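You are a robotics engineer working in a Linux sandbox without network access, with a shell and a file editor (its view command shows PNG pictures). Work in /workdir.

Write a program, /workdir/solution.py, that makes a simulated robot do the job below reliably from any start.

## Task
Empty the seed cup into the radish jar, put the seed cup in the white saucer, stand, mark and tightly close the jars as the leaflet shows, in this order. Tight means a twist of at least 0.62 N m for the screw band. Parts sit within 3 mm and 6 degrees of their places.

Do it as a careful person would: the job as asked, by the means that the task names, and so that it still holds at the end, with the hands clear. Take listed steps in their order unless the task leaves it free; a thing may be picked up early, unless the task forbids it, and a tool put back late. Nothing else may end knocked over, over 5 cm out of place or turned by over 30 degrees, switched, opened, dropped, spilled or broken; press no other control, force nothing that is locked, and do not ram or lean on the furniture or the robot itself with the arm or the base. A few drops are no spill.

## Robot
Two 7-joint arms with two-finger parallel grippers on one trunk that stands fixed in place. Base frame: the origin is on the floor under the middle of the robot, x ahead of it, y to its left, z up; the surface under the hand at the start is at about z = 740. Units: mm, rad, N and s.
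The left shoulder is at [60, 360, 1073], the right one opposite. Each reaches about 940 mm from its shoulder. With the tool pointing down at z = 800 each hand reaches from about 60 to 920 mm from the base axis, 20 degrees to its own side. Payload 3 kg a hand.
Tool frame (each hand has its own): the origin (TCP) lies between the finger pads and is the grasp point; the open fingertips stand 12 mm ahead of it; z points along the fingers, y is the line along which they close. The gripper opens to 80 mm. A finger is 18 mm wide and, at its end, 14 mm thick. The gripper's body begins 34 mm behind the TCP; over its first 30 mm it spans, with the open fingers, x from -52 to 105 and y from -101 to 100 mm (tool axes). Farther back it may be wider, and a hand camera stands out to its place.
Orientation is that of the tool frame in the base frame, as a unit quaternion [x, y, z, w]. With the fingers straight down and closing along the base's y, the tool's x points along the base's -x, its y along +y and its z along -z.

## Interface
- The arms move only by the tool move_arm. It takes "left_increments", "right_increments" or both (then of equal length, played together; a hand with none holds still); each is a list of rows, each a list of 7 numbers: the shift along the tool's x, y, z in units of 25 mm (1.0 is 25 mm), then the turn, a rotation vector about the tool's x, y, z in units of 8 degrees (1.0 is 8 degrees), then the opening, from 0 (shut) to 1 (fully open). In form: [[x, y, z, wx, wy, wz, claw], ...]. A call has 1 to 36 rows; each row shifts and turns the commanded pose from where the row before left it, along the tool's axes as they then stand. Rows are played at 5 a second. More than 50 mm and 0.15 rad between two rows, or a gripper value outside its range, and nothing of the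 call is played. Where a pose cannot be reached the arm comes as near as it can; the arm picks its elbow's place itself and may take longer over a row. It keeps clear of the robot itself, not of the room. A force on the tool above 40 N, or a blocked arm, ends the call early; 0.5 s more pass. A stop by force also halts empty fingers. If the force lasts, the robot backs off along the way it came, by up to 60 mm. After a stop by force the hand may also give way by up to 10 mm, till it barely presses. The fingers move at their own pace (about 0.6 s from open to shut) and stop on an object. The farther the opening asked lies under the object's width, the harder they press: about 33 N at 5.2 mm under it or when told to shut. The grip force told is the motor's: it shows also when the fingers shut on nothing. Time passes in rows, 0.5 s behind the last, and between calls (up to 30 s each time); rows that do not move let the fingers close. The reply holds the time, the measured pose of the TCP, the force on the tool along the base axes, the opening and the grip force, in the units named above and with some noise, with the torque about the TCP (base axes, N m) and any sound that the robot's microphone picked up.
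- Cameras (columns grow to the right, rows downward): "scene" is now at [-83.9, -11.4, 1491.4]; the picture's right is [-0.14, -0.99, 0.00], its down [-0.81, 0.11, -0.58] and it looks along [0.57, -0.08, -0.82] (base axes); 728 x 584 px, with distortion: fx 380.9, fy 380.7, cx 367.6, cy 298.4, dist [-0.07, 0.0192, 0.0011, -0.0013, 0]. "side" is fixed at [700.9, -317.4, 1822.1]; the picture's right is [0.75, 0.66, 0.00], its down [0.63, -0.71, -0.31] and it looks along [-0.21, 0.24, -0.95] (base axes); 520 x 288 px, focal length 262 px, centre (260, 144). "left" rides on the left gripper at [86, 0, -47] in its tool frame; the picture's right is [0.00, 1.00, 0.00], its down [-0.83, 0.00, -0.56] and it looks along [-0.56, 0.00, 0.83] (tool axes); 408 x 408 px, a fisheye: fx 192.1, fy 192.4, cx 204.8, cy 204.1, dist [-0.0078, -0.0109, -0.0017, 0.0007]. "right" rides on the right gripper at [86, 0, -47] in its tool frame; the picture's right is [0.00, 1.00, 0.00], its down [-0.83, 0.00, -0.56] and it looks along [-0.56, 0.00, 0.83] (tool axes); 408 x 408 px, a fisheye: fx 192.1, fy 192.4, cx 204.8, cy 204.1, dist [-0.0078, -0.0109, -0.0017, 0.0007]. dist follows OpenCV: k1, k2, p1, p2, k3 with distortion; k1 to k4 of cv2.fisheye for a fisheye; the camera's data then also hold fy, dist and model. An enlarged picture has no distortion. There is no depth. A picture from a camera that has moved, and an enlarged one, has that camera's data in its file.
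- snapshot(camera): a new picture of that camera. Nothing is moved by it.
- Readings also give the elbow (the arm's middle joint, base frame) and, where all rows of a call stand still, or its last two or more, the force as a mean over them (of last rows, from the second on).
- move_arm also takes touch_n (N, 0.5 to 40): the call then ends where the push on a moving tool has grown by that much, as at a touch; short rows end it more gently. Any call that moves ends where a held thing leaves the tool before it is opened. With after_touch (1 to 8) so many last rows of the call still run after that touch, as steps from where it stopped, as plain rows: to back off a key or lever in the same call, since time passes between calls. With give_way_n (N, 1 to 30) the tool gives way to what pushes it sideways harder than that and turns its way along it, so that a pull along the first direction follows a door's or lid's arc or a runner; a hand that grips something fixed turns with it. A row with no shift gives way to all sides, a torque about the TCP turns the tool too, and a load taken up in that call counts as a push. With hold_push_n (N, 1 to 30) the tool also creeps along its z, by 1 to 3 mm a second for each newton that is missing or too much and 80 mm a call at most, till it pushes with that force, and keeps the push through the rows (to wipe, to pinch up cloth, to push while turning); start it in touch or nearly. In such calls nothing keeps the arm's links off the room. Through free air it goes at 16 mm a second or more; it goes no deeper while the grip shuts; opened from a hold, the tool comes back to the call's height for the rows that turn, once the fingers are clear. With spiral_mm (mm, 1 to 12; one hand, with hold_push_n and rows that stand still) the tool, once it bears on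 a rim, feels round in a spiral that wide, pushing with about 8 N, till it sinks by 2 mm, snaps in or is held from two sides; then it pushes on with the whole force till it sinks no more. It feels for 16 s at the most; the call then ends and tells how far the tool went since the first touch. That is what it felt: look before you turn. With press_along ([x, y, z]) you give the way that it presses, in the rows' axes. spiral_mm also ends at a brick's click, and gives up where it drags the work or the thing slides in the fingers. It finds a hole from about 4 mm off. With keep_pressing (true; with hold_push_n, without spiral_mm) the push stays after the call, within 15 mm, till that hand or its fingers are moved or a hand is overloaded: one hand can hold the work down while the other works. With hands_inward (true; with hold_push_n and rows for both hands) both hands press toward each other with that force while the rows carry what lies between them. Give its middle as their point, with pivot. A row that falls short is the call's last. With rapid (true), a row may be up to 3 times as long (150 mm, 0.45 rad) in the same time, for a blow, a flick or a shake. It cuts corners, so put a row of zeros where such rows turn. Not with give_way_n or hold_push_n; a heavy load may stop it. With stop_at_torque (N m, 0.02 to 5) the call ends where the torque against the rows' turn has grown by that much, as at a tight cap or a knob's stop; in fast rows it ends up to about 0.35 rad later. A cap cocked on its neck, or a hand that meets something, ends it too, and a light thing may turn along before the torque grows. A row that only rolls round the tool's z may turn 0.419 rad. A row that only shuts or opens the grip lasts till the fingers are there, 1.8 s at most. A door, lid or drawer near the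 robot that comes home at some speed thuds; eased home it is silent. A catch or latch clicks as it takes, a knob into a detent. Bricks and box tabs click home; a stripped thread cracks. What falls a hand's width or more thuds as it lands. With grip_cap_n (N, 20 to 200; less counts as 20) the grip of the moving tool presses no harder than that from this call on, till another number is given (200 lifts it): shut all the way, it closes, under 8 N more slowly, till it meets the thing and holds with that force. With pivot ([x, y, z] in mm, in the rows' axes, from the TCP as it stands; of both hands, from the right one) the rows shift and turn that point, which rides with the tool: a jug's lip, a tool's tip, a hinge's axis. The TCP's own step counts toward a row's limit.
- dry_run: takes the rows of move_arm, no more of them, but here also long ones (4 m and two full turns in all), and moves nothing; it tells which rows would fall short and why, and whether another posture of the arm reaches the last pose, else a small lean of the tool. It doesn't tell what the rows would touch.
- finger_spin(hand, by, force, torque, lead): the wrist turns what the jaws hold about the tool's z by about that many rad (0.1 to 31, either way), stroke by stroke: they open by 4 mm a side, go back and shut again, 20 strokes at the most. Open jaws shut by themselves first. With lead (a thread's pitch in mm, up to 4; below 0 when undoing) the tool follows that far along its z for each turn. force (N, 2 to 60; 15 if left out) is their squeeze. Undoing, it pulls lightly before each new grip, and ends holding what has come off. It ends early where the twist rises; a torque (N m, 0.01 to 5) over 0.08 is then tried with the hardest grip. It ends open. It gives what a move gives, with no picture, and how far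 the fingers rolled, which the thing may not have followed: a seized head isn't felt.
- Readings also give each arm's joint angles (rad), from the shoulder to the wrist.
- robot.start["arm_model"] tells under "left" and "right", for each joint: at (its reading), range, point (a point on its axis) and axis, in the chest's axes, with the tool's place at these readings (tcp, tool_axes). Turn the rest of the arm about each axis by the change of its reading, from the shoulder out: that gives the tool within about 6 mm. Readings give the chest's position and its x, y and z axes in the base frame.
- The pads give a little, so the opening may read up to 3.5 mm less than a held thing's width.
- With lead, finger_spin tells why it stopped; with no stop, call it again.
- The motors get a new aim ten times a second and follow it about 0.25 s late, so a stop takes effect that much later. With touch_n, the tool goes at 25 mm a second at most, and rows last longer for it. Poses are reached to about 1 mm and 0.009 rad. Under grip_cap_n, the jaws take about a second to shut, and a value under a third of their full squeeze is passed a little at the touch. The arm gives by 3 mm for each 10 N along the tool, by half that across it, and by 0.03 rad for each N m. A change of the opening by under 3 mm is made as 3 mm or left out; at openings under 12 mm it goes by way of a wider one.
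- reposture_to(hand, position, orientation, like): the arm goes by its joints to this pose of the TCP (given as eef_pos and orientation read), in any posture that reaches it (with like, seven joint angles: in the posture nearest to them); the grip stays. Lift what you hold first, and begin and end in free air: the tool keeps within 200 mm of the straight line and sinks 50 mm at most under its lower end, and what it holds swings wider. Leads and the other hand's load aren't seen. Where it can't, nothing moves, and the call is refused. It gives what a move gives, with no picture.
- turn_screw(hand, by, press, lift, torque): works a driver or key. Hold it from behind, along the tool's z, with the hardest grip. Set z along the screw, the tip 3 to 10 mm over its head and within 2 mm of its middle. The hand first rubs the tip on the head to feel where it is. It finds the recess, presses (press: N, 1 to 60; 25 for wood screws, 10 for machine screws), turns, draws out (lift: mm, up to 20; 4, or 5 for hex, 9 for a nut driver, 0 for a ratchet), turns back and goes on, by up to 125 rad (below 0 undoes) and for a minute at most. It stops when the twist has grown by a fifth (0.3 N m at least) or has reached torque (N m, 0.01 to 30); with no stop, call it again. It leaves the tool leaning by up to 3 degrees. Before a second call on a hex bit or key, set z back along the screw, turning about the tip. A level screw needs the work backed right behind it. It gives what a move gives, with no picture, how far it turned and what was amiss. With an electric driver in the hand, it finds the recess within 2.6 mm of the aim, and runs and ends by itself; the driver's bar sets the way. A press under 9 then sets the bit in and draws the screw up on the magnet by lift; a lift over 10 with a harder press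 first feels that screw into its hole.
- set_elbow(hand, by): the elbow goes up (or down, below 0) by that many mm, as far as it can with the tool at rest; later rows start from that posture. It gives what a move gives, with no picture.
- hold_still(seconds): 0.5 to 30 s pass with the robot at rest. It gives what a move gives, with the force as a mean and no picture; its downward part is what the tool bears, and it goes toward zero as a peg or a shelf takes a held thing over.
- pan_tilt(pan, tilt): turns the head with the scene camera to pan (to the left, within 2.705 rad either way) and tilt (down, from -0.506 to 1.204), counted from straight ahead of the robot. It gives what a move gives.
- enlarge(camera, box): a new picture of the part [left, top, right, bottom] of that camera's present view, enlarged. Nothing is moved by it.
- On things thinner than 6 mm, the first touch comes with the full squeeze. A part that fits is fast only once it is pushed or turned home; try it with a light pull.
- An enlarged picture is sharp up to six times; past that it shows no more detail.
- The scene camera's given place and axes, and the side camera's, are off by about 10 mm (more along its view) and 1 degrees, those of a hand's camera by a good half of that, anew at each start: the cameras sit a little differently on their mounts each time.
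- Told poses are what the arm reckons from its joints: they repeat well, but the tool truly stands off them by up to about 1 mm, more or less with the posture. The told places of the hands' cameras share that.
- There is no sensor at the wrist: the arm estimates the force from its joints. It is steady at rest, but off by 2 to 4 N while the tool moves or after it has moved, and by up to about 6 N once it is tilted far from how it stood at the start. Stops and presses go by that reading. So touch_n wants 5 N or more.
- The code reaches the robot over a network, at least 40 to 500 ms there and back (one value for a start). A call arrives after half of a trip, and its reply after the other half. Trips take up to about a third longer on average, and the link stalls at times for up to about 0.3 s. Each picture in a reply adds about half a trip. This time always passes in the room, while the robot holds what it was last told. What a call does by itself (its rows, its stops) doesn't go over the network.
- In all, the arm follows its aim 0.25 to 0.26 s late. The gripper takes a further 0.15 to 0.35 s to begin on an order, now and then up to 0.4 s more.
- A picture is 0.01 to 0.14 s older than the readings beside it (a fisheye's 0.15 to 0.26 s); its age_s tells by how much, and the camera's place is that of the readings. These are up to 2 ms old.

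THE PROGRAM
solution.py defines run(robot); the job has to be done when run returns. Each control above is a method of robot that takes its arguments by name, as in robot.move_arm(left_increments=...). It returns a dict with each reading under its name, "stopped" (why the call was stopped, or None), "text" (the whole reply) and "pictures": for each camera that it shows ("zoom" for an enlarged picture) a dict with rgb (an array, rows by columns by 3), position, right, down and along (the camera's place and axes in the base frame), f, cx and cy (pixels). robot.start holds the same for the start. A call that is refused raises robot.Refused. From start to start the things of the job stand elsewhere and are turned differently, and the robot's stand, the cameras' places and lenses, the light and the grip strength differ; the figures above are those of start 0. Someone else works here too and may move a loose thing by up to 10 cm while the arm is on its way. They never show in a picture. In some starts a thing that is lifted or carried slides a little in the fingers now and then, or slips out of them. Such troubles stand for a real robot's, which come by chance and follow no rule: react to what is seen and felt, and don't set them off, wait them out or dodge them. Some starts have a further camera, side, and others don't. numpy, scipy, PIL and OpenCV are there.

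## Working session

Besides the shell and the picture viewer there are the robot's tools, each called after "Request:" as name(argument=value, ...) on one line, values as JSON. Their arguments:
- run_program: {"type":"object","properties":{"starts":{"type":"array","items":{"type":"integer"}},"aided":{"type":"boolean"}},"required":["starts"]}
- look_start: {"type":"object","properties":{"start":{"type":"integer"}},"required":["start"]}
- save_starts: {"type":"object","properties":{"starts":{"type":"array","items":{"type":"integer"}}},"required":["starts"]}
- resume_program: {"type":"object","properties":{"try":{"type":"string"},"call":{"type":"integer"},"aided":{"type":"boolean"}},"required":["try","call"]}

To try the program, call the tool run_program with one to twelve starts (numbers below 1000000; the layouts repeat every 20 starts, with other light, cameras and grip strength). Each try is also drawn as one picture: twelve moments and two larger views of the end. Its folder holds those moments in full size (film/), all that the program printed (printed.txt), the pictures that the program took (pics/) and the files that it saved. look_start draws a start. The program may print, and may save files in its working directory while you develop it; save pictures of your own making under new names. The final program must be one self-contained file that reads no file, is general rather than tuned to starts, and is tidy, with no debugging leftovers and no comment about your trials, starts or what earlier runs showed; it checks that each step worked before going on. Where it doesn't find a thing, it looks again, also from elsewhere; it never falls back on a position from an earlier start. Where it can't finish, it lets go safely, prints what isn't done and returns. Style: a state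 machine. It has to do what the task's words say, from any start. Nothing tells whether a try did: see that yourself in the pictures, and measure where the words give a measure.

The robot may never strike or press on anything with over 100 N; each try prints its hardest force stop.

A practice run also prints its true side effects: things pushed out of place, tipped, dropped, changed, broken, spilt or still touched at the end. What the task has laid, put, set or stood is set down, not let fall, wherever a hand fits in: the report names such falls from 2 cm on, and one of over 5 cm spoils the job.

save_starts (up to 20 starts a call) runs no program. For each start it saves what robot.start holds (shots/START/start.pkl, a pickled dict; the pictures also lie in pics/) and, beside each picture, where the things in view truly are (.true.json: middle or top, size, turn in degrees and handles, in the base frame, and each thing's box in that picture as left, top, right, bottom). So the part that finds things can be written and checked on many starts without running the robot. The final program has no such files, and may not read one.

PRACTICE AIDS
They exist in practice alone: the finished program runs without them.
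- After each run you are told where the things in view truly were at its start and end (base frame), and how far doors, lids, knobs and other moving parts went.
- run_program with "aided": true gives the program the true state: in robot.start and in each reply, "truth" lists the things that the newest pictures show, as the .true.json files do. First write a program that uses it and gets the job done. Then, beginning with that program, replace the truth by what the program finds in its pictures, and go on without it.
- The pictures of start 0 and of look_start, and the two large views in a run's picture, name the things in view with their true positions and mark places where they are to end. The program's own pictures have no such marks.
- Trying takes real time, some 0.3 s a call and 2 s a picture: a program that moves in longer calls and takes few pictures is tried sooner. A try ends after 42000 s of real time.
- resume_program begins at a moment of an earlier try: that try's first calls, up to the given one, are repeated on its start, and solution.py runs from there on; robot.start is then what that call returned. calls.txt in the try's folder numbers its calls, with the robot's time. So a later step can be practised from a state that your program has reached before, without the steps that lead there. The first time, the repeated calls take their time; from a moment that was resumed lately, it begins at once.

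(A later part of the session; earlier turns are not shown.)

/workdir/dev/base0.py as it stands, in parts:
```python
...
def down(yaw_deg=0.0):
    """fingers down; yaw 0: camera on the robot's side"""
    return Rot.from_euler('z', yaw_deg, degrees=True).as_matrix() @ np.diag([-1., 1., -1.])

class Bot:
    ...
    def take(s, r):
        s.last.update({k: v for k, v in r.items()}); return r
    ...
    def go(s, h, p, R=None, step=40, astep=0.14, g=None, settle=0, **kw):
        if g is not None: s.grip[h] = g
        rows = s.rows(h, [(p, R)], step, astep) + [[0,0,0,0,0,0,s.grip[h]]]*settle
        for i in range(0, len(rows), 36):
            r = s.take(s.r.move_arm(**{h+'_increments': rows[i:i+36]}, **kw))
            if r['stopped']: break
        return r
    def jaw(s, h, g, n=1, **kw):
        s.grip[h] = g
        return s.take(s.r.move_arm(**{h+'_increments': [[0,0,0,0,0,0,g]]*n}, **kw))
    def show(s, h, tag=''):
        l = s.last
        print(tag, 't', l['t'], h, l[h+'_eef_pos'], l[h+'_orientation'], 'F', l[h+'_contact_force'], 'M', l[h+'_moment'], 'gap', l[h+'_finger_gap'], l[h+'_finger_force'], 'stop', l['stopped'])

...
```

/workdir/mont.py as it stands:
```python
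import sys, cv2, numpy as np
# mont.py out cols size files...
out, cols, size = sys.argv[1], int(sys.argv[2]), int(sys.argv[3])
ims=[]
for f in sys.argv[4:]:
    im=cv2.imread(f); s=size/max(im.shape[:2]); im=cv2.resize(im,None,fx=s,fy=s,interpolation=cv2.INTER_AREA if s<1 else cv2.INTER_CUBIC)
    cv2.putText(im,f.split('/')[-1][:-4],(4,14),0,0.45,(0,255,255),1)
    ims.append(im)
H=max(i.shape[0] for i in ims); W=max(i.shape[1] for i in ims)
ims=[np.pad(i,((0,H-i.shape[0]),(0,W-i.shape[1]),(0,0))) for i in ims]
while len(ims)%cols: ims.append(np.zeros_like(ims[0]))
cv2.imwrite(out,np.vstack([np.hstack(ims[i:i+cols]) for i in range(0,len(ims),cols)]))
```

View /workdir/pics/m.png

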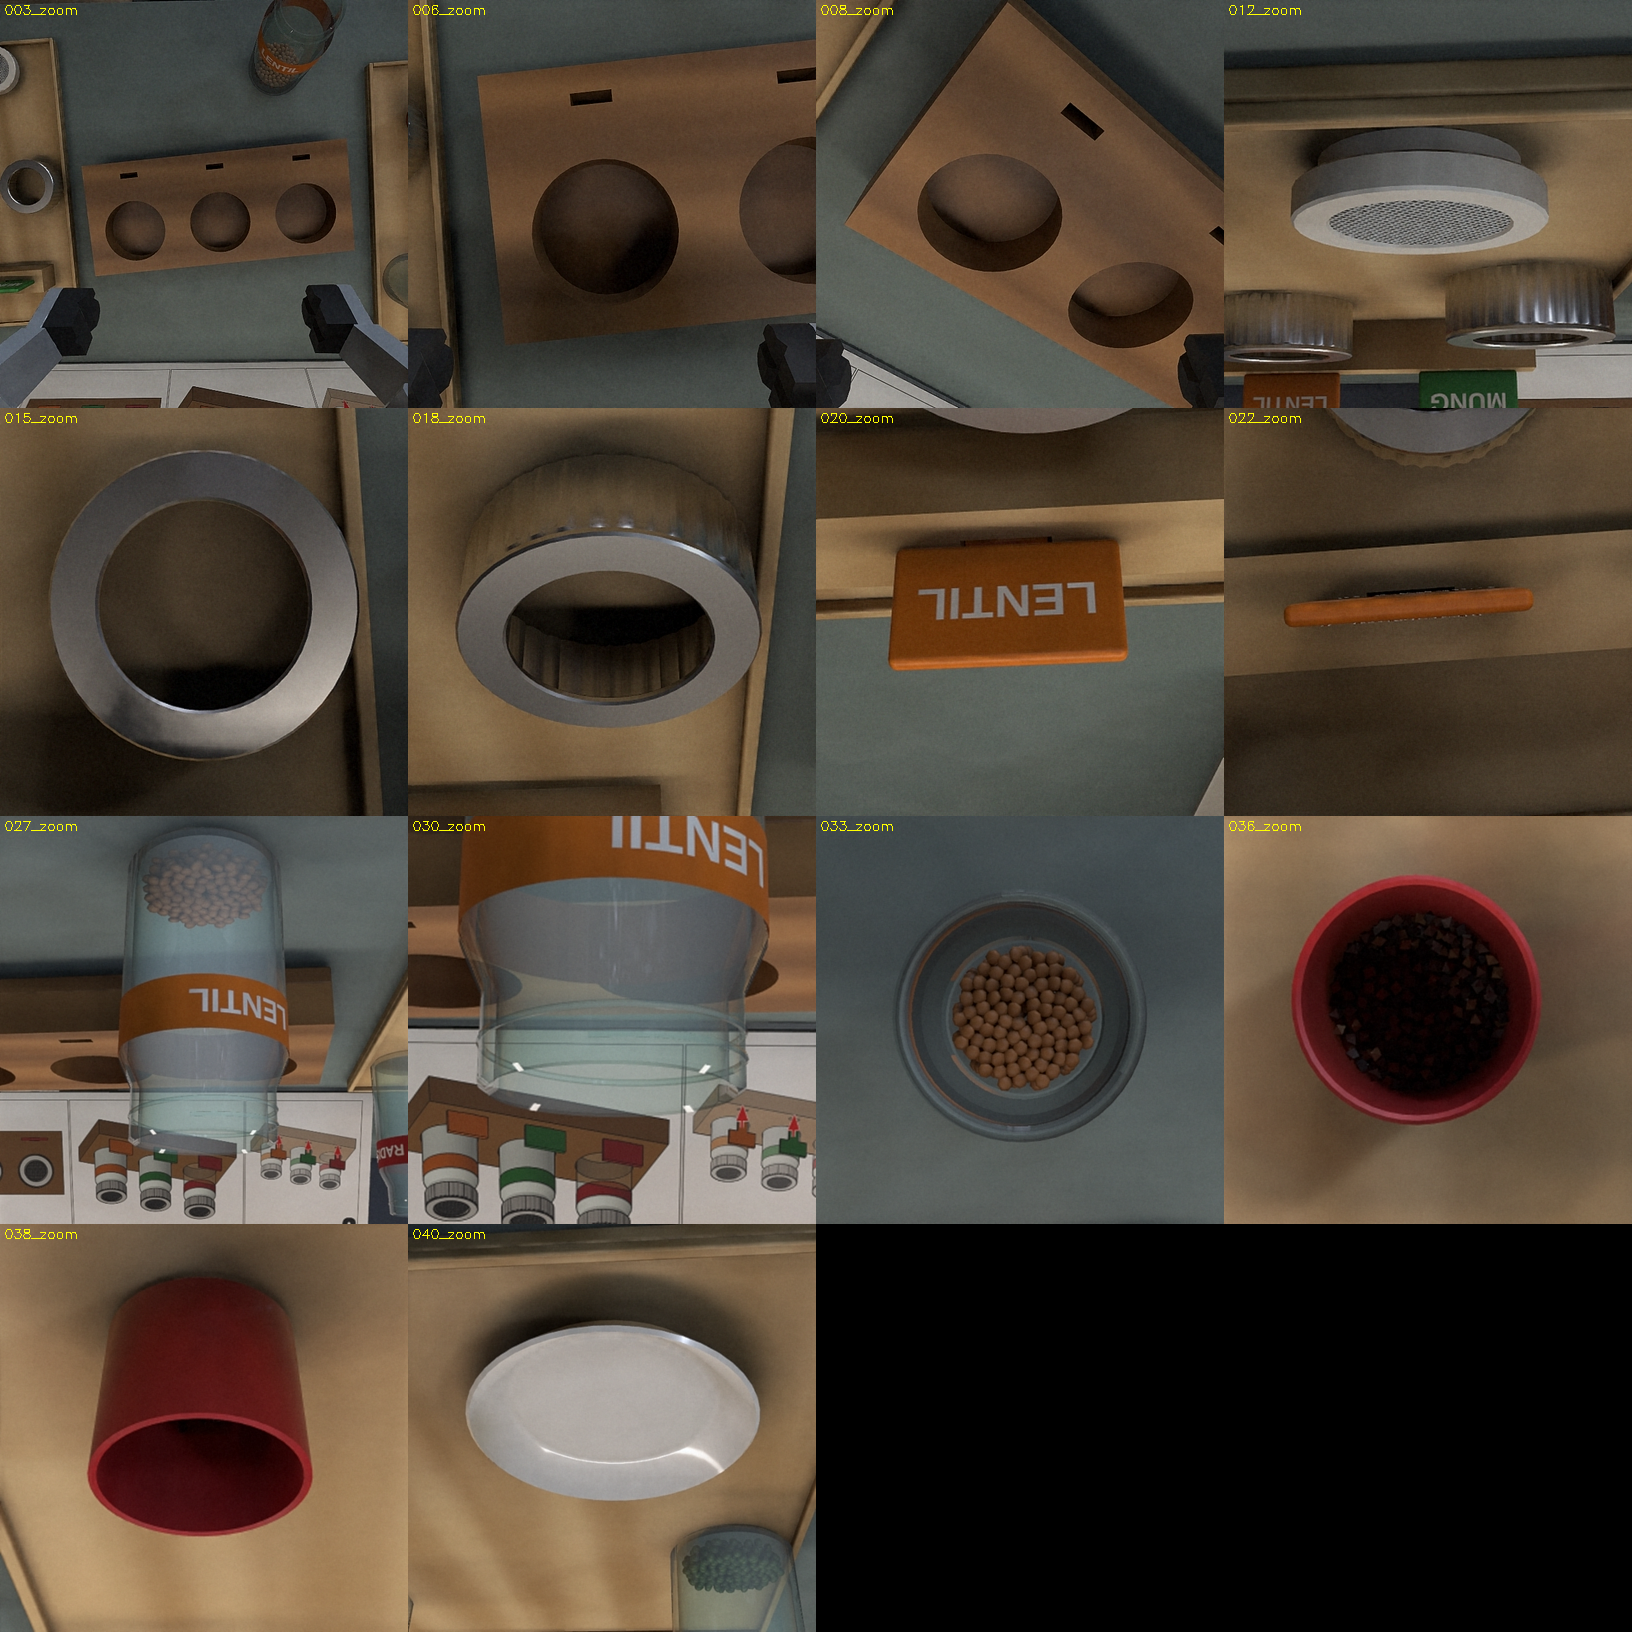

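```bash
cd /workdir; cat > dev/pic.py <<'EOF'
import json, numpy as np, cv2
np.set_printoptions(precision=2, suppress=True, linewidth=200)
def load(f):
    f=f[:-4] if f.endswith('.png') else f
    d=json.load(open(f+'.json')); d={k:(np.array(v) if isinstance(v,list) else v) for k,v in d.items()}
    d['rgb']=cv2.imread(f+'.png')[...,::-1].copy(); return d
def ray(p,u,v):
    return p['along']+p['right']*(u-p['cx'])/p['f']+p['down']*(v-p['cy'])/p['f']
def onz(p,u,v,z):
    r=ray(p,u,v); return p['position']+r*(z-p['position'][2])/r[2]
def proj(p,X):
    d=np.asarray(X,float)-p['position']; z=d@p['along']
    return np.stack([p['cx']+p['f']*(d@p['right'])/z,p['cy']+p['f']*(d@p['down'])/z],-1)
EOF
python3 - <<'EOF'
import sys; sys.path.insert(0,'dev')
from pic import *
p=load('runs/004_start12/pics/003_zoom')
C=np.array([onz(p,u,v,774) for u,v in [(82,166.5),(346.5,139),(354.5,250),(94.5,276)]]); print(C, np.linalg.norm(C-np.roll(C,1,0),axis=1), C.mean(0))
g=cv2.cvtColor(p['rgb'],cv2.COLOR_RGB2GRAY)
H=cv2.getPerspectiveTransform(np.float32([(82,166.5),(346.5,139),(354.5,250),(94.5,276)]),np.float32([(20,20),(20+264*5,20),(20+264*5,20+112*5),(20,20+112*5)]))
w=cv2.warpPerspective(p['rgb'],H,(264*5+40,112*5+40),flags=cv2.INTER_CUBIC)
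w=np.clip(w*2.,0,255).astype(np.uint8)
for x in (-84,0,84):
    cv2.circle(w,(20+(132+x)*5,20+(56+13)*5),int(30.5*5),(0,255,0),1)
    cv2.rectangle(w,(int(20+(132+x-8.5)*5),int(20+(56-41-2.5)*5)),(int(20+(132+x+8.5)*5),int(20+(56-41+2.5)*5)),(0,255,0),1)
cv2.imwrite('pics/m.png',w[...,::-1])
for n in ('012','015','027','030','033','036','038','020','022'):
    p=load(f'runs/004_start12/pics/{n}_zoom'); print(n,p['position'],p['along'],p['f'],p['cx'],p['cy'])
EOF
```

```text
[[571.5  -87.69 774.  ]
 [545.31 167.76 774.  ]
 [653.53 178.97 774.  ]
 [679.39 -78.28 774.  ]] [108.31 256.79 108.8  258.55] [612.43  45.19 774.  ]
012 [ 323.5 -187.7  792.8] [ 0.96  0.01 -0.27] 808.5 205.2 206.5
015 [ 589.1 -152.5  895.1] [-0. -0. -1.] 754.4 205.1 206.6
027 [259.9 110.2 877.9] [ 0.93 -0.   -0.36] 651.1 204.9 206.2
030 [272.4 109.7 884. ] [ 0.96 -0.   -0.28] 1127.4 202.3 204.2
033 [465.5 109.5 974.1] [-0. -0. -1.] 722.2 205.0 206.5
036 [523.7 267.5 939.9] [ 0.  0. -1.] 1062.5 202.7 204.5
038 [361.6 267.2 882. ] [ 0.81 -0.   -0.59] 1127.4 202.3 204.2
020 [ 557.2 -248.5  861.4] [ 0.86  0.   -0.51] 868.5 205.3 206.8
022 [ 687.1 -247.6  937.6] [ 0.04  0.   -1.  ] 868.5 205.3 206.8
```

View /workdir/pics/m.png

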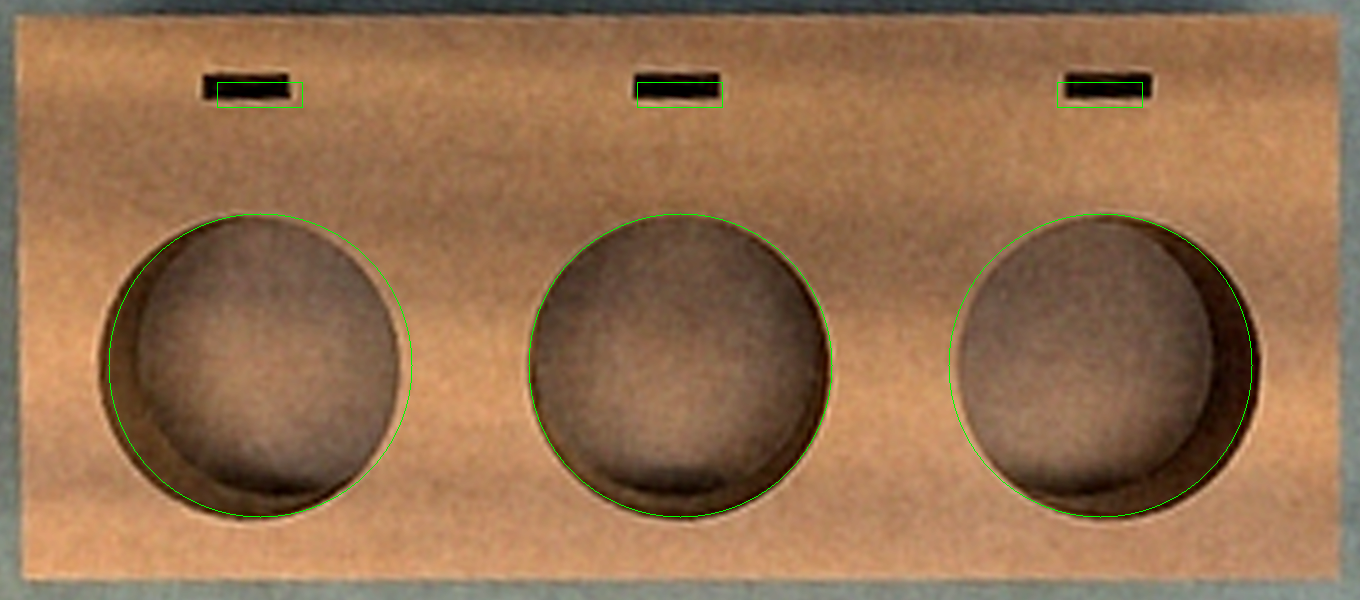

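```bash
cd /workdir; cat >> dev/base0.py <<'EOF'
def zoom(b, pt, rad, cam='scene'):
    p = b.r.start['pictures']['scene'] if not hasattr(b,'sp') else b.sp
    d = np.array(pt, float) - p['position']; z = d @ p['along']
    u, v = p['cx'] + p['f']*(d@p['right'])/z, p['cy'] + p['f']*(d@p['down'])/z
    w = max(rad/z*p['f'], 30)
    return b.r.enlarge(camera='scene', box=[int(u-w*1.25), int(v-w), int(u+w*1.25), int(v+w)])
def tr(r, *names):
    for t in r['truth']:
        if any(n in t['name'] for n in names): print('    ', t['name'], t.get('centre'), t['yaw'], t.get('tilt'), t.get('foot_top_z'), {k:v for k,v in t.items() if k not in ('name','centre','size','yaw','tilt','foot_top_z')})
EOF
cat dev/base0.py > solution.py; cat >> solution.py <<'EOF'
def run(robot):
    b = Bot(robot)
    a = np.radians(-89); u = np.array([np.cos(a), np.sin(a), 0]); n = np.array([-u[1], u[0], 0])
    c = np.array([617, 8, 0.]); W = c + 14*n + 86*u
    Z = lambda p, z: np.array([p[0], p[1], z])
    J = [765, 207]
    b.go('left', Z(J, 900), down(0)); b.go('left', Z(J, 843), down(0), step=15, settle=1)
    b.jaw('left', 0); b.show('left', 'grip jar')
    b.go('left', Z(J, 980), down(0), settle=3); b.show('left', 'lifted')
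    b.go('left', Z(W, 980), down(0)); b.go('left', Z(W, 880), down(0), settle=2); b.show('left', 'over')
    r = b.go('left', Z(W, 830), down(0), step=4, touch_n=8); b.show('left', 'down')
    r = zoom(b, Z(W, 800), 80); tr(r, 'lentil jar', 'stand')
    b.jaw('left', 1); b.go('left', Z(W, 980), down(0)); b.go('left', [500, 300, 1050], down(0))
    S = [573, -245]
    b.go('right', Z(S, 800), down(0)); b.go('right', Z(S, 760), down(0), step=10, settle=1, touch_n=8); b.show('right', 'at screen')
    b.jaw('right', 0); b.show('right', 'grip screen')
    b.go('right', Z(S, 900), down(0)); b.go('right', Z(W, 900), down(0)); b.go('right', Z(W, 875), down(0), settle=2)
    robot.snapshot(camera='right')
    b.go('right', Z(W, 845), down(0), step=2, touch_n=6); b.show('right', 'screen down')
    r = zoom(b, Z(W, 830), 60); tr(r, 'lentil jar', 'stand', 'screen')
    b.jaw('right', 1); b.go('right', Z(W, 920), down(0))
    B = [656, -256]
    b.go('right', Z(B, 920), down(0)); b.go('right', Z(B, 790), down(0)); b.go('right', Z(B, 761), down(0), step=10, settle=1, touch_n=8); b.show('right', 'at band')
    b.jaw('right', 0); b.show('right', 'grip band')
    b.go('right', Z(B, 900), down(0)); b.go('right', Z(W, 900), down(0)); b.go('right', Z(W, 880), down(0), settle=2)
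    robot.snapshot(camera='right')
    r = b.go('right', Z(W, 840), down(0), step=2, touch_n=6); b.show('right', 'band down'); print(r['text'])
    r = zoom(b, Z(W, 830), 60); tr(r, 'lentil jar', 'stand', 'screen', 'band')
    for i in range(3):
        r = b.take(robot.finger_spin(hand='right', by=6.3, force=15, torque=0.7, lead=3)); b.show('right', 'spin'); print([l for l in r['text'].split('\n') if not l.startswith(('left_', 'right_', 'chest', 'head'))])
        r = zoom(b, Z(W, 830), 60); tr(r, 'lentil jar', 'stand', 'screen', 'band')
EOF
```

```text
(no output)
```

Request:
run_program(starts=[2], aided=true)

```text
start 2: the program ran to its end; ended at 146 s after 38 calls; force stops 0; side effects: none; picture: runs/005_start2/film.png
truly, at the start (base frame, mm): seed cup middle [563.0, 225.0, 763.0], turned 104.0 degrees; radish jar middle [730.0, 297.0, 798.0], turned 36.0 degrees; cup saucer top [602.0, 336.0, 750.0], turned -88.0 degrees; wooden jar stand middle [617.0, 8.0, 757.0], turned -89.0 degrees; radish marker middle [791.0, -426.0, 770.0], turned -91.0 degrees; sprouting screen middle [573.0, -245.0, 752.0], turned 70.0 degrees; mung jar middle [765.0, 383.0, 798.0], turned -90.0 degrees; mung marker middle [794.0, -266.0, 770.0], turned -91.0 degrees; sprouting screen middle [593.0, -342.0, 752.0], turned -91.0 degrees; lentil jar middle [765.0, 207.0, 798.0], turned -90.0 degrees; lentil marker middle [793.0, -346.0, 770.0], turned -91.0 degrees; sprouting screen middle [610.0, -422.0, 752.0], turned -161.0 degrees; screw band middle [656.0, -256.0, 756.0], turned 65.0 degrees; screw band middle [688.0, -344.0, 756.0], turned 89.0 degrees; screw band middle [686.0, -432.0, 756.0], turned 89.0 degrees
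truly, at the end (base frame, mm): seed cup middle [563.0, 225.0, 763.0], turned 104.0 degrees; radish jar middle [730.0, 297.0, 798.0], turned 36.0 degrees; cup saucer top [602.0, 336.0, 750.0], turned -88.0 degrees; wooden jar stand middle [617.0, 7.0, 757.0], turned -89.0 degrees; radish marker middle [797.0, -435.0, 770.0], turned -89.0 degrees; sprouting screen middle [632.0, -78.0, 857.0], turned 102.0 degrees; mung jar middle [765.0, 383.0, 798.0], turned -90.0 degrees; mung marker middle [796.0, -275.0, 770.0], turned -89.0 degrees; sprouting screen middle [583.0, -407.0, 752.0], turned 83.0 degrees; lentil jar middle [633.0, -78.0, 804.0], turned -59.0 degrees; lentil marker middle [797.0, -355.0, 770.0], turned -91.0 degrees; sprouting screen middle [620.0, -443.0, 752.0], turned -159.0 degrees; screw band middle [633.0, -78.0, 862.0], turned 62.0 degrees; screw band middle [692.0, -357.0, 756.0], turned 91.0 degrees; screw band middle [692.0, -445.0, 756.0], turned 91.0 degrees; band board middle [697.0, -355.0, 754.0], turned -90.0 degrees
66.0] {}
     screw band [692.0, -445.0, 756.0] 91.0 0 [746.0, 766.0] {}
     band board [697.0, -355.0, 754.0] -90.0 0 [740.0, 768.0] {}
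spin t 85.6 right [631.5, -78.5, 867.6] [0.01, 1.0, 0.007, -0.006] F [-0.6, -1.8, 0.4] M [0.25, -0.19, -0.24] gap 70.7 0.1 stop None
['t: 85.6', 'fingers rolled: 6.301', 'strokes: 4']
     wooden jar stand [617.0, 7.0, 757.0] -89.0 0 [740.0, 774.0] {}
     sprouting screen [631.0, -80.0, 857.0] 88.0 0 [851.0, 864.0] {}
     sprouting screen [583.0, -407.0, 752.0] 83.0 180 [746.0, 759.0] {}
     lentil jar [631.0, -79.0, 804.0] -74.0 0 [752.0, 857.0] {}
     sprouting screen [620.0, -443.0, 752.0] -159.0 0 [746.0, 759.0] {}
     screw band [631.0, -79.0, 862.0] 65.0 0 [851.0, 872.0] {}
     screw band [692.0, -357.0, 756.0] 91.0 0 [746.0, 766.0] {}
     screw band [692.0, -445.0, 756.0] 91.0 0 [746.0, 766.0] {}
     band board [697.0, -355.0, 754.0] -90.0 0 [740.0, 768.0] {}
spin t 115.6 right [631.2, -79.9, 868.5] [0.018, 1.0, 0.011, -0.006] F [1.6, -1.3, -0.1] M [0.17, 0.06, -0.13] gap 70.7 0.1 stop None
['t: 115.6', 'fingers rolled: 6.301', 'strokes: 4']
     wooden jar stand [617.0, 7.0, 757.0] -89.0 0 [740.0, 774.0] {}
     sprouting screen [633.0, -79.0, 857.0] 91.0 0 [851.0, 864.0] {}
     sprouting screen [583.0, -407.0, 752.0] 83.0 180 [746.0, 759.0] {}
     lentil jar [633.0, -79.0, 804.0] -71.0 0 [752.0, 857.0] {}
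     sprouting screen [620.0, -443.0, 752.0] -159.0 0 [746.0, 759.0] {}
     screw band [633.0, -79.0, 862.0] 64.0 0 [851.0, 872.0] {}
     screw band [692.0, -357.0, 756.0] 91.0 0 [746.0, 766.0] {}
     screw band [692.0, -445.0, 756.0] 91.0 0 [746.0, 766.0] {}
     band board [697.0, -355.0, 754.0] -90.0 0 [740.0, 768.0] {}
spin t 145.7 right [633.2, -79.6, 869.9] [0.032, 0.999, 0.017, -0.007] F [-1.2, -1.4, 0.1] M [0.25, -0.38, -0.2] gap 70.7 0.1 stop None
['t: 145.7', 'fingers rolled: 6.301', 'strokes: 4']
     wooden jar stand [617.0, 7.0, 757.0] -89.0 0 [740.0, 774.0] {}
     sprouting screen [632.0, -78.0, 857.0] 102.0 0 [851.0, 864.0] {}
     sprouting screen [583.0, -407.0, 752.0] 83.0 180 [746.0, 759.0] {}
     lentil jar [633.0, -78.0, 804.0] -59.0 0 [752.0, 857.0] {}
     sprouting screen [620.0, -443.0, 752.0] -159.0 0 [746.0, 759.0] {}
     screw band [633.0, -78.0, 862.0] 62.0 0 [851.0, 872.0] {}
     screw band [692.0, -357.0, 756.0] 91.0 0 [746.0, 766.0] {}
     screw band [692.0, -445.0, 756.0] 91.0 0 [746.0, 766.0] {}
     band board [697.0, -355.0, 754.0] -90.0 0 [740.0, 768.0] {}
```

```bash
cd /workdir; R=$(ls -d runs/* | tail -1); cat $R/printed.txt | cut -c1-400; python3 mont.py pics/m.png 4 420 $(ls $R/pics/*.png | grep -v /000_)
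```

```text
grip jar t 6.4 left [765.0, 206.9, 843.6] [0.0, 1.0, 0.0, 0.0] F [1.0, -1.1, 1.4] M [0.19, -0.06, 0.01] gap 50.5 26.9 stop None
lifted t 8.6 left [764.8, 207.8, 978.8] [0.0, 1.0, 0.0, 0.001] F [0.1, -2.7, -2.4] M [0.28, -0.2, -0.05] gap 48.8 27.0 stop None
over t 12.8 left [631.7, -78.2, 880.4] [0.0, 1.0, 0.0, 0.001] F [0.2, -0.3, -0.4] M [0.01, 0.0, 0.03] gap 48.8 26.6 stop None
down t 15.6 left [633.8, -78.3, 852.5] [0.0, 1.0, 0.0, 0.001] F [-0.2, -0.4, 0.5] M [0.25, -0.15, -0.01] gap 48.8 27.0 stop stopped in row 10 (left hand): the force on the tool changed by as much as was asked; the commanded pose now lies on the row's line, as far along as the tool got
     wooden jar stand [617.0, 8.0, 757.0] -89.0 0 [740.0, 774.0] {}
     lentil jar [633.0, -79.0, 805.0] -90.0 0 [752.0, 857.0] {}
at screen t 28.6 right [573.1, -244.5, 760.9] [0.0, 1.0, 0.0, 0.0] F [0.1, -0.7, 1.1] M [0.07, -0.23, -0.14] gap 80.0 0.0 stop None
grip screen t 30.9 right [573.0, -244.3, 761.1] [-0.001, 1.0, 0.0, 0.0] F [0.4, -0.5, 0.8] M [0.07, -0.17, -0.1] gap 47.3 26.8 stop None
screen down t 38.0 right [632.5, -78.6, 869.5] [0.001, 1.0, 0.001, 0.001] F [-0.3, -2.4, 3.2] M [0.19, -0.12, -0.05] gap 47.3 27.0 stop stopped in row 5 (right hand): the force on the tool changed by as much as was asked; the commanded pose now lies on the row's line, as far along as the tool got
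     wooden jar stand [617.0, 8.0, 757.0] -89.0 0 [740.0, 774.0] {}
     sprouting screen [632.0, -78.0, 861.0] 71.0 0 [854.0, 868.0] {}
     sprouting screen [581.0, -401.0, 752.0] 82.0 180 [746.0, 759.0] {}
     lentil jar [633.0, -78.0, 804.0] -90.0 0 [752.0, 857.0] {}
     sprouting screen [618.0, -438.0, 752.0] -159.0 0 [746.0, 759.0] {}
at band t 46.7 right [655.9, -256.6, 760.4] [0.002, 1.0, 0.001, 0.003] F [-0.3, -1.0, 0.3] M [0.0, -0.18, -0.16] gap 80.0 0.0 stop None
grip band t 48.8 right [656.0, -256.9, 762.1] [0.0, 1.0, 0.005, 0.003] F [-0.8, -0.7, 2.8] M [0.01, -0.19, -0.06] gap 55.7 26.8 stop None
band down t 56.5 right [632.5, -77.7, 867.7] [0.0, 1.0, 0.001, -0.002] F [-0.2, -0.4, 0.9] M [0.03, -0.35, -0.12] gap 55.7 27.4 stop stopped in row 9 (right hand): the force on the tool changed by as much as was asked; the commanded pose now lies on the row's line, as far along as the tool got
t: 56.5
left_eef_pos: [500.6, 298.5, 1050.0]
left_orientation: [0.0, 1.0, -0.001, -0.003]
left_contact_force: [0.3, -1.0, -0.1]
left_moment: [0.11, -0.07, 0.09]
left_finger_gap: 79.8
left_finger_force: 0.1
left_joint angles: [0.19, -0.281, -0.051, 2.433, -0.014, 0.993, 0.148]
left_elbow: [52.1, 365.9, 1399.0]
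right_eef_pos: [632.5, -77.7, 867.7]
right_orientation: [0.0, 1.0, 0.001, -0.002]
right_contact_force: [-0.2, -0.4, 0.9]
right_moment: [0.03, -0.35, -0.12]
right_finger_gap: 55.7
right_finger_force: 27.4
right_joint angles: [0.312, 0.538, 0.155, 1.871, -0.112, 0.744, 0.529]
right_elbow: [277.0, -276.9, 1302.9]
right joints allow a turn about the tool's z of: [2.094, -4.712]
chest position: [0.1, -0.1, 1073.1]
chest axes: [[1.0, 0.0, 0.0], [0.0, 1.0, 0.0], [0.0, 0.0, 1.0]]
head pan, tilt: [0.0, 0.731]
stopped in row 9 (right hand): the force on the tool changed by as much as was asked; the commanded pose now lies on the row's line, as far along as the tool got
     wooden jar stand [617.0, 7.0, 757.0] -89.0 0 [740.0, 774.0] {}
     sprouting screen [632.0, -78.0, 858.0] 72.0 1 [851.0, 865.0] {}
     sprouting screen [583.0, -407.0, 752.0] 83.0 180 [746.0, 759.0] {}
     lentil jar [632.0, -79.0, 805.0] -90.0 1 [752.0, 858.0] {}
     sprouting screen [620.0, -443.0, 752.0] -159.0 0 [746.0, 759.0] {}
     screw band [632.0, -78.0, 862.0] 66.0 1 [852.0, 873.0] {}
     screw band [692.0, -357.0, 756.0] 91.0 0 [746.0, 766.0] {}
     screw band [692.0, -445.0, 756.0] 91.0 0 [746.0, 766.0] {}
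     band board [697.0, -355.0, 754.0] -90.0 0 [740.0, 768.0] {}
spin t 85.6 right [631.5, -78.5, 867.6] [0.01, 1.0, 0.007, -0.006] F [-0.6, -1.8, 0.4] M [0.25, -0.19, -0.24] gap 70.7 0.1 stop None
['t: 85.6', 'fingers rolled: 6.301', 'strokes: 4']
     wooden jar stand [617.0, 7.0, 757.0] -89.0 0 [740.0, 774.0] {}
     sprouting screen [631.0, -80.0, 857.0] 88.0 0 [851.0, 864.0] {}
     sprouting screen [583.0, -407.0, 752.0] 83.0 180 [746.0, 759.0] {}
     lentil jar [631.0, -79.0, 804.0] -74.0 0 [752.0, 857.0] {}
     sprouting screen [620.0, -443.0, 752.0] -159.0 0 [746.0, 759.0] {}
     screw band [631.0, -79.0, 862.0] 65.0 0 [851.0, 872.0] {}
     screw band [692.0, -357.0, 756.0] 91.0 0 [746.0, 766.0] {}
     screw band [692.0, -445.0, 756.0] 91.0 0 [746.0, 766.0] {}
     band board [697.0, -355.0, 754.0] -90.0 0 [740.0, 768.0] {}
spin t 115.6 right [631.2, -79.9, 868.5] [0.018, 1.0, 0.011, -0.006] F [1.6, -1.3, -0.1] M [0.17, 0.06, -0.13] gap 70.7 0.1 stop None
['t: 115.6', 'fingers rolled: 6.301', 'strokes: 4']
     wooden jar stand [617.0, 7.0, 757.0] -89.0 0 [740.0, 774.0] {}
     sprouting screen [633.0, -79.0, 857.0] 91.0 0 [851.0, 864.0] {}
     sprouting screen [583.0, -407.0, 752.0] 83.0 180 [746.0, 759.0] {}
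     lentil jar [633.0, -79.0, 804.0] -71.0 0 [752.0, 857.0] {}
     sprouting screen [620.0, -443.0, 752.0] -159.0 0 [746.0, 759.0] {}
     screw band [633.0, -79.0, 862.0] 64.0 0 [851.0, 872.0] {}
     screw band [692.0, -357.0, 756.0] 91.0 0 [746.0, 766.0] {}
     screw band [692.0, -445.0, 756.0] 91.0 0 [746.0, 766.0] {}
     band board [697.0, -355.0, 754.0] -90.0 0 [740.0, 768.0] {}
spin t 145.7 right [633.2, -79.6, 869.9] [0.032, 0.999, 0.017, -0.007] F [-1.2, -1.4, 0.1] M [0.25, -0.38, -0.2] gap 70.7 0.1 stop None
['t: 145.7', 'fingers rolled: 6.301', 'strokes: 4']
     wooden jar stand [617.0, 7.0, 757.0] -89.0 0 [740.0, 774.0] {}
     sprouting screen [632.0, -78.0, 857.0] 102.0 0 [851.0, 864.0] {}
     sprouting screen [583.0, -407.0, 752.0] 83.0 180 [746.0, 759.0] {}
     lentil jar [633.0, -78.0, 804.0] -59.0 0 [752.0, 857.0] {}
     sprouting screen [620.0, -443.0, 752.0] -159.0 0 [746.0, 759.0] {}
     screw band [633.0, -78.0, 862.0] 62.0 0 [851.0, 872.0] {}
     screw band [692.0, -357.0, 756.0] 91.0 0 [746.0, 766.0] {}
     screw band [692.0, -445.0, 756.0] 91.0 0 [746.0, 766.0] {}
     band board [697.0, -355.0, 754.0] -90.0 0 [740.0, 768.0] {}
```

View /workdir/runs/005_start2/film.png

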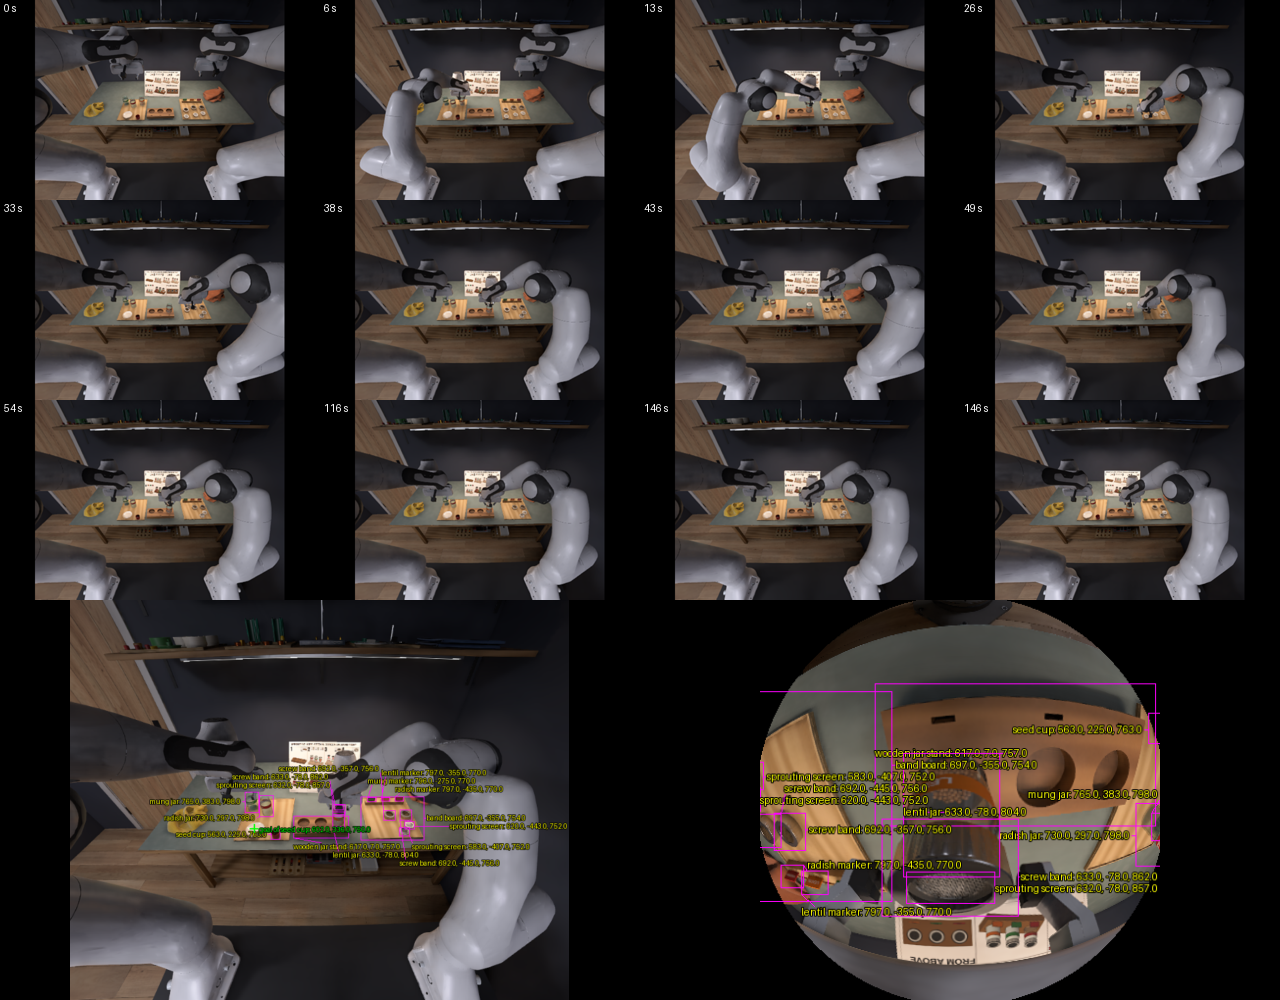

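View /workdir/pics/m.png

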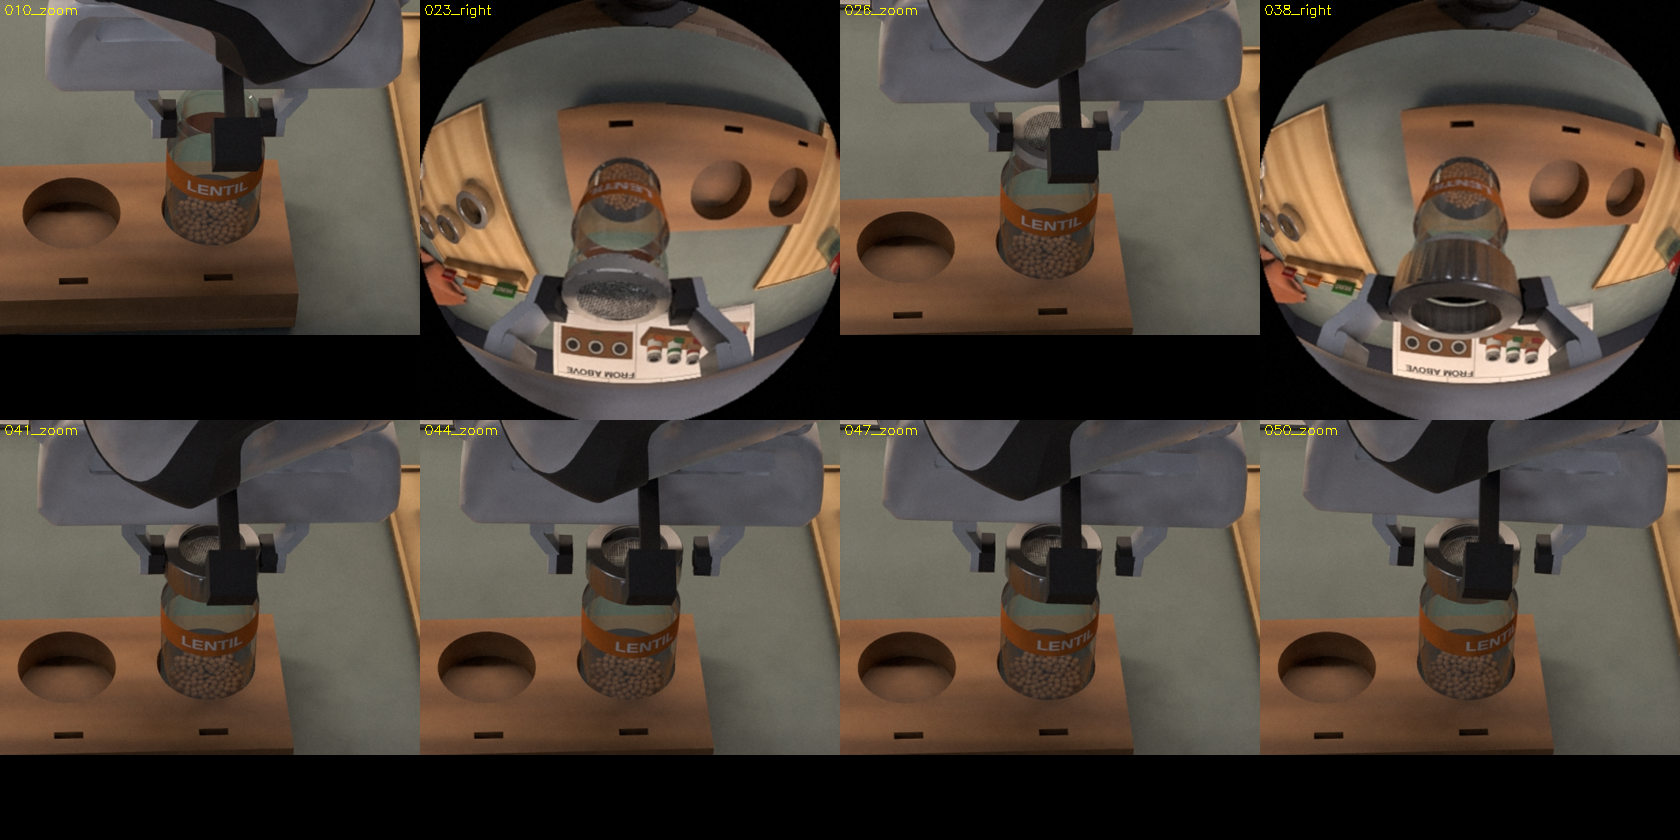

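```bash
cd /workdir; cat runs/005_start2/calls.txt | tr '\n' ';'; ls runs/005_start2/film
```

```text
1 2.7 s move_arm;2 4.5 s move_arm;3 6.4 s move_arm;4 8.6 s move_arm;5 11.0 s move_arm;6 12.8 s move_arm;7 15.6 s move_arm;8 15.9 s enlarge;9 17.6 s move_arm;10 19.3 s move_arm;11 23.0 s move_arm;12 26.0 s move_arm;13 28.6 s move_arm;14 30.9 s move_arm;15 32.5 s move_arm;16 34.3 s move_arm;17 35.7 s move_arm;18 36.0 s snapshot;19 38.0 s move_arm;20 38.3 s enlarge;21 39.8 s move_arm;22 41.2 s move_arm;23 43.0 s move_arm;24 44.6 s move_arm;25 46.7 s move_arm;26 48.8 s move_arm;27 50.4 s move_arm;28 52.2 s move_arm;29 53.6 s move_arm;30 53.9 s snapshot;31 56.5 s move_arm;32 56.8 s enlarge;33 85.6 s finger_spin;34 85.9 s enlarge;35 115.6 s finger_spin;36 115.9 s enlarge;37 145.7 s finger_spin;38 146.0 s enlarge;00_0s.png
01_6s.png
02_13s.png
03_26s.png
04_33s.png
05_38s.png
06_43s.png
07_49s.png
08_54s.png
09_116s.png
10_146s.png
11_146s.png
```

```bash
cd /workdir; python3 - <<'EOF'
import cv2, numpy as np
ims=[]
for f in ('02_13s','03_26s','04_33s','05_38s','06_43s','07_49s'):
    im=cv2.imread(f'runs/005_start2/film/{f}.png'); print(im.shape)
    s=im.shape[1]/728
    c=im[int(220*s):int(340*s),int(390*s):int(560*s)]; c=cv2.resize(c,(544,384),interpolation=cv2.INTER_CUBIC); cv2.putText(c,f,(4,14),0,.5,(0,255,255)); ims.append(c)
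cv2.imwrite('pics/m.png',np.vstack([np.hstack(ims[:3]),np.hstack(ims[3:])]))
EOF
```

```text
(400, 640, 3)
(400, 640, 3)
(400, 640, 3)
(400, 640, 3)
(400, 640, 3)
(400, 640, 3)
```

View /workdir/pics/m.png

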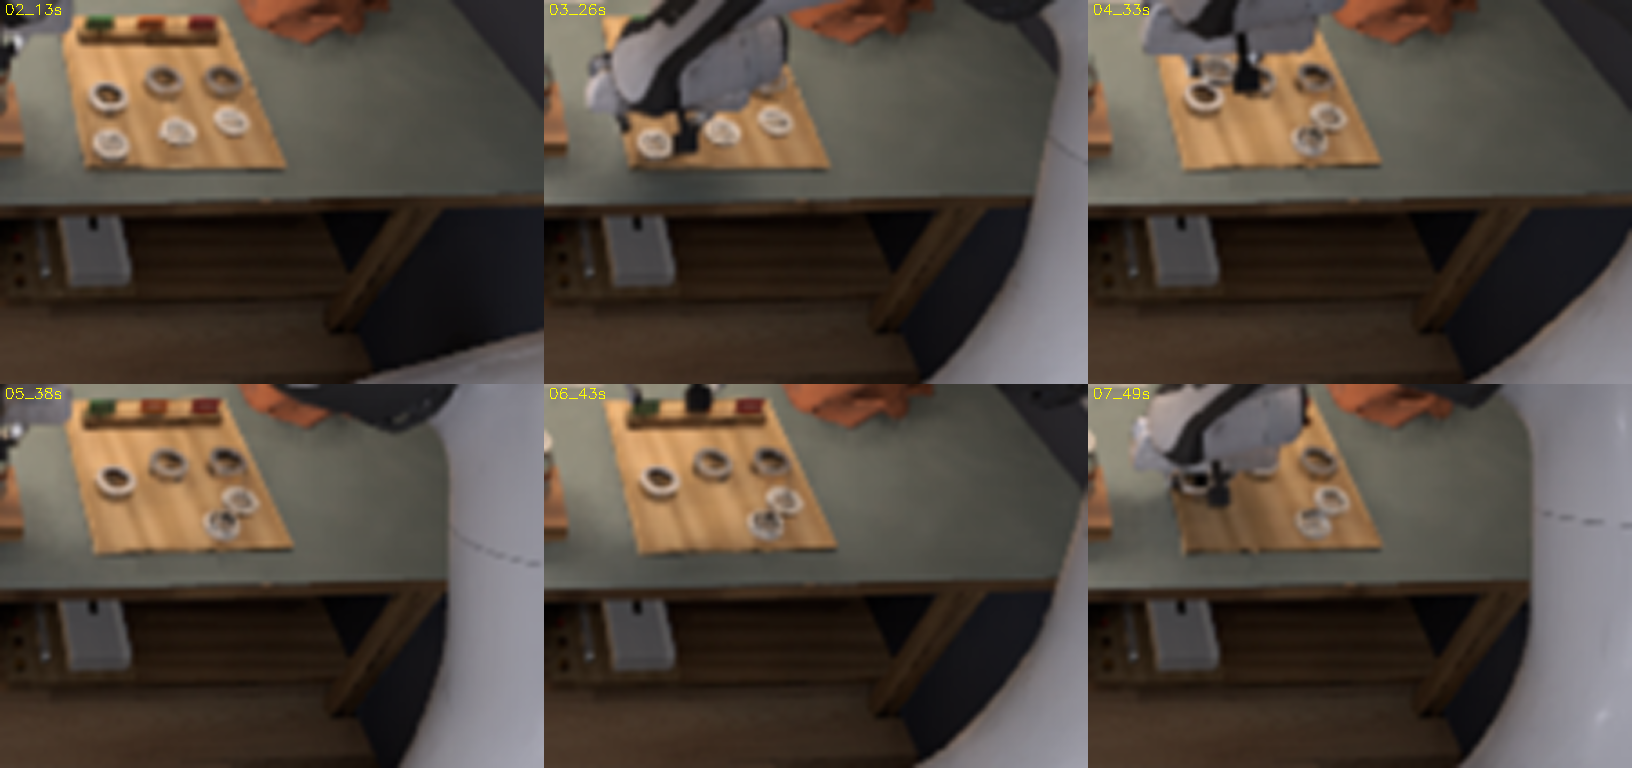

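```bash
cd /workdir; cat >> dev/base0.py <<'EOF'
def extra(r):
    e = [l for l in r['text'].split('\n') if not l.startswith(('left_', 'right_', 'chest', 'head', 't:'))]
    print('     ', e)
def near(r, pt, d=30):
    for t in r['truth']:
        c = t.get('centre')
        if c and np.hypot(c[0]-pt[0], c[1]-pt[1]) < d or 'stand' in t['name']: print('    ', t['name'], c, t['yaw'], t.get('tilt'), t.get('foot_top_z'))
EOF
cat dev/base0.py > solution.py; cat >> solution.py <<'EOF'
def run(robot):
    b = Bot(robot); b.grip['right'] = 0
    b.sp = robot.snapshot(camera='scene')['pictures']['scene']
    W = [632, -78, 830]
    def mv(rows, **kw):
        r = b.take(robot.move_arm(right_increments=rows, **kw)); b.show('right'); extra(r); return r
    mv([[0,0,0,0,0,0,0]]*4, hold_push_n=5)
    mv([[0,0,0,0,0,-2.5,0]]*9 + [[0,0,0,0,0,0,0]]*3, hold_push_n=3)
    near(zoom(b, W, 60), W)
    for k in range(3):
        for i in range(4):
            mv([[0,0,0,0,0,1.5,0]]*5 + [[0,0,0,0,0,0,0]]*3, hold_push_n=[10, 28, 28][k])
            near(zoom(b, W, 60), W)
        mv([[0,0,0,0,0,0,0.85]])
        mv([[0,0,0,0,0,-3,0.85]]*10)
        mv([[0,0,0,0,0,0,0]])
EOF
```

```text
(no output)
```

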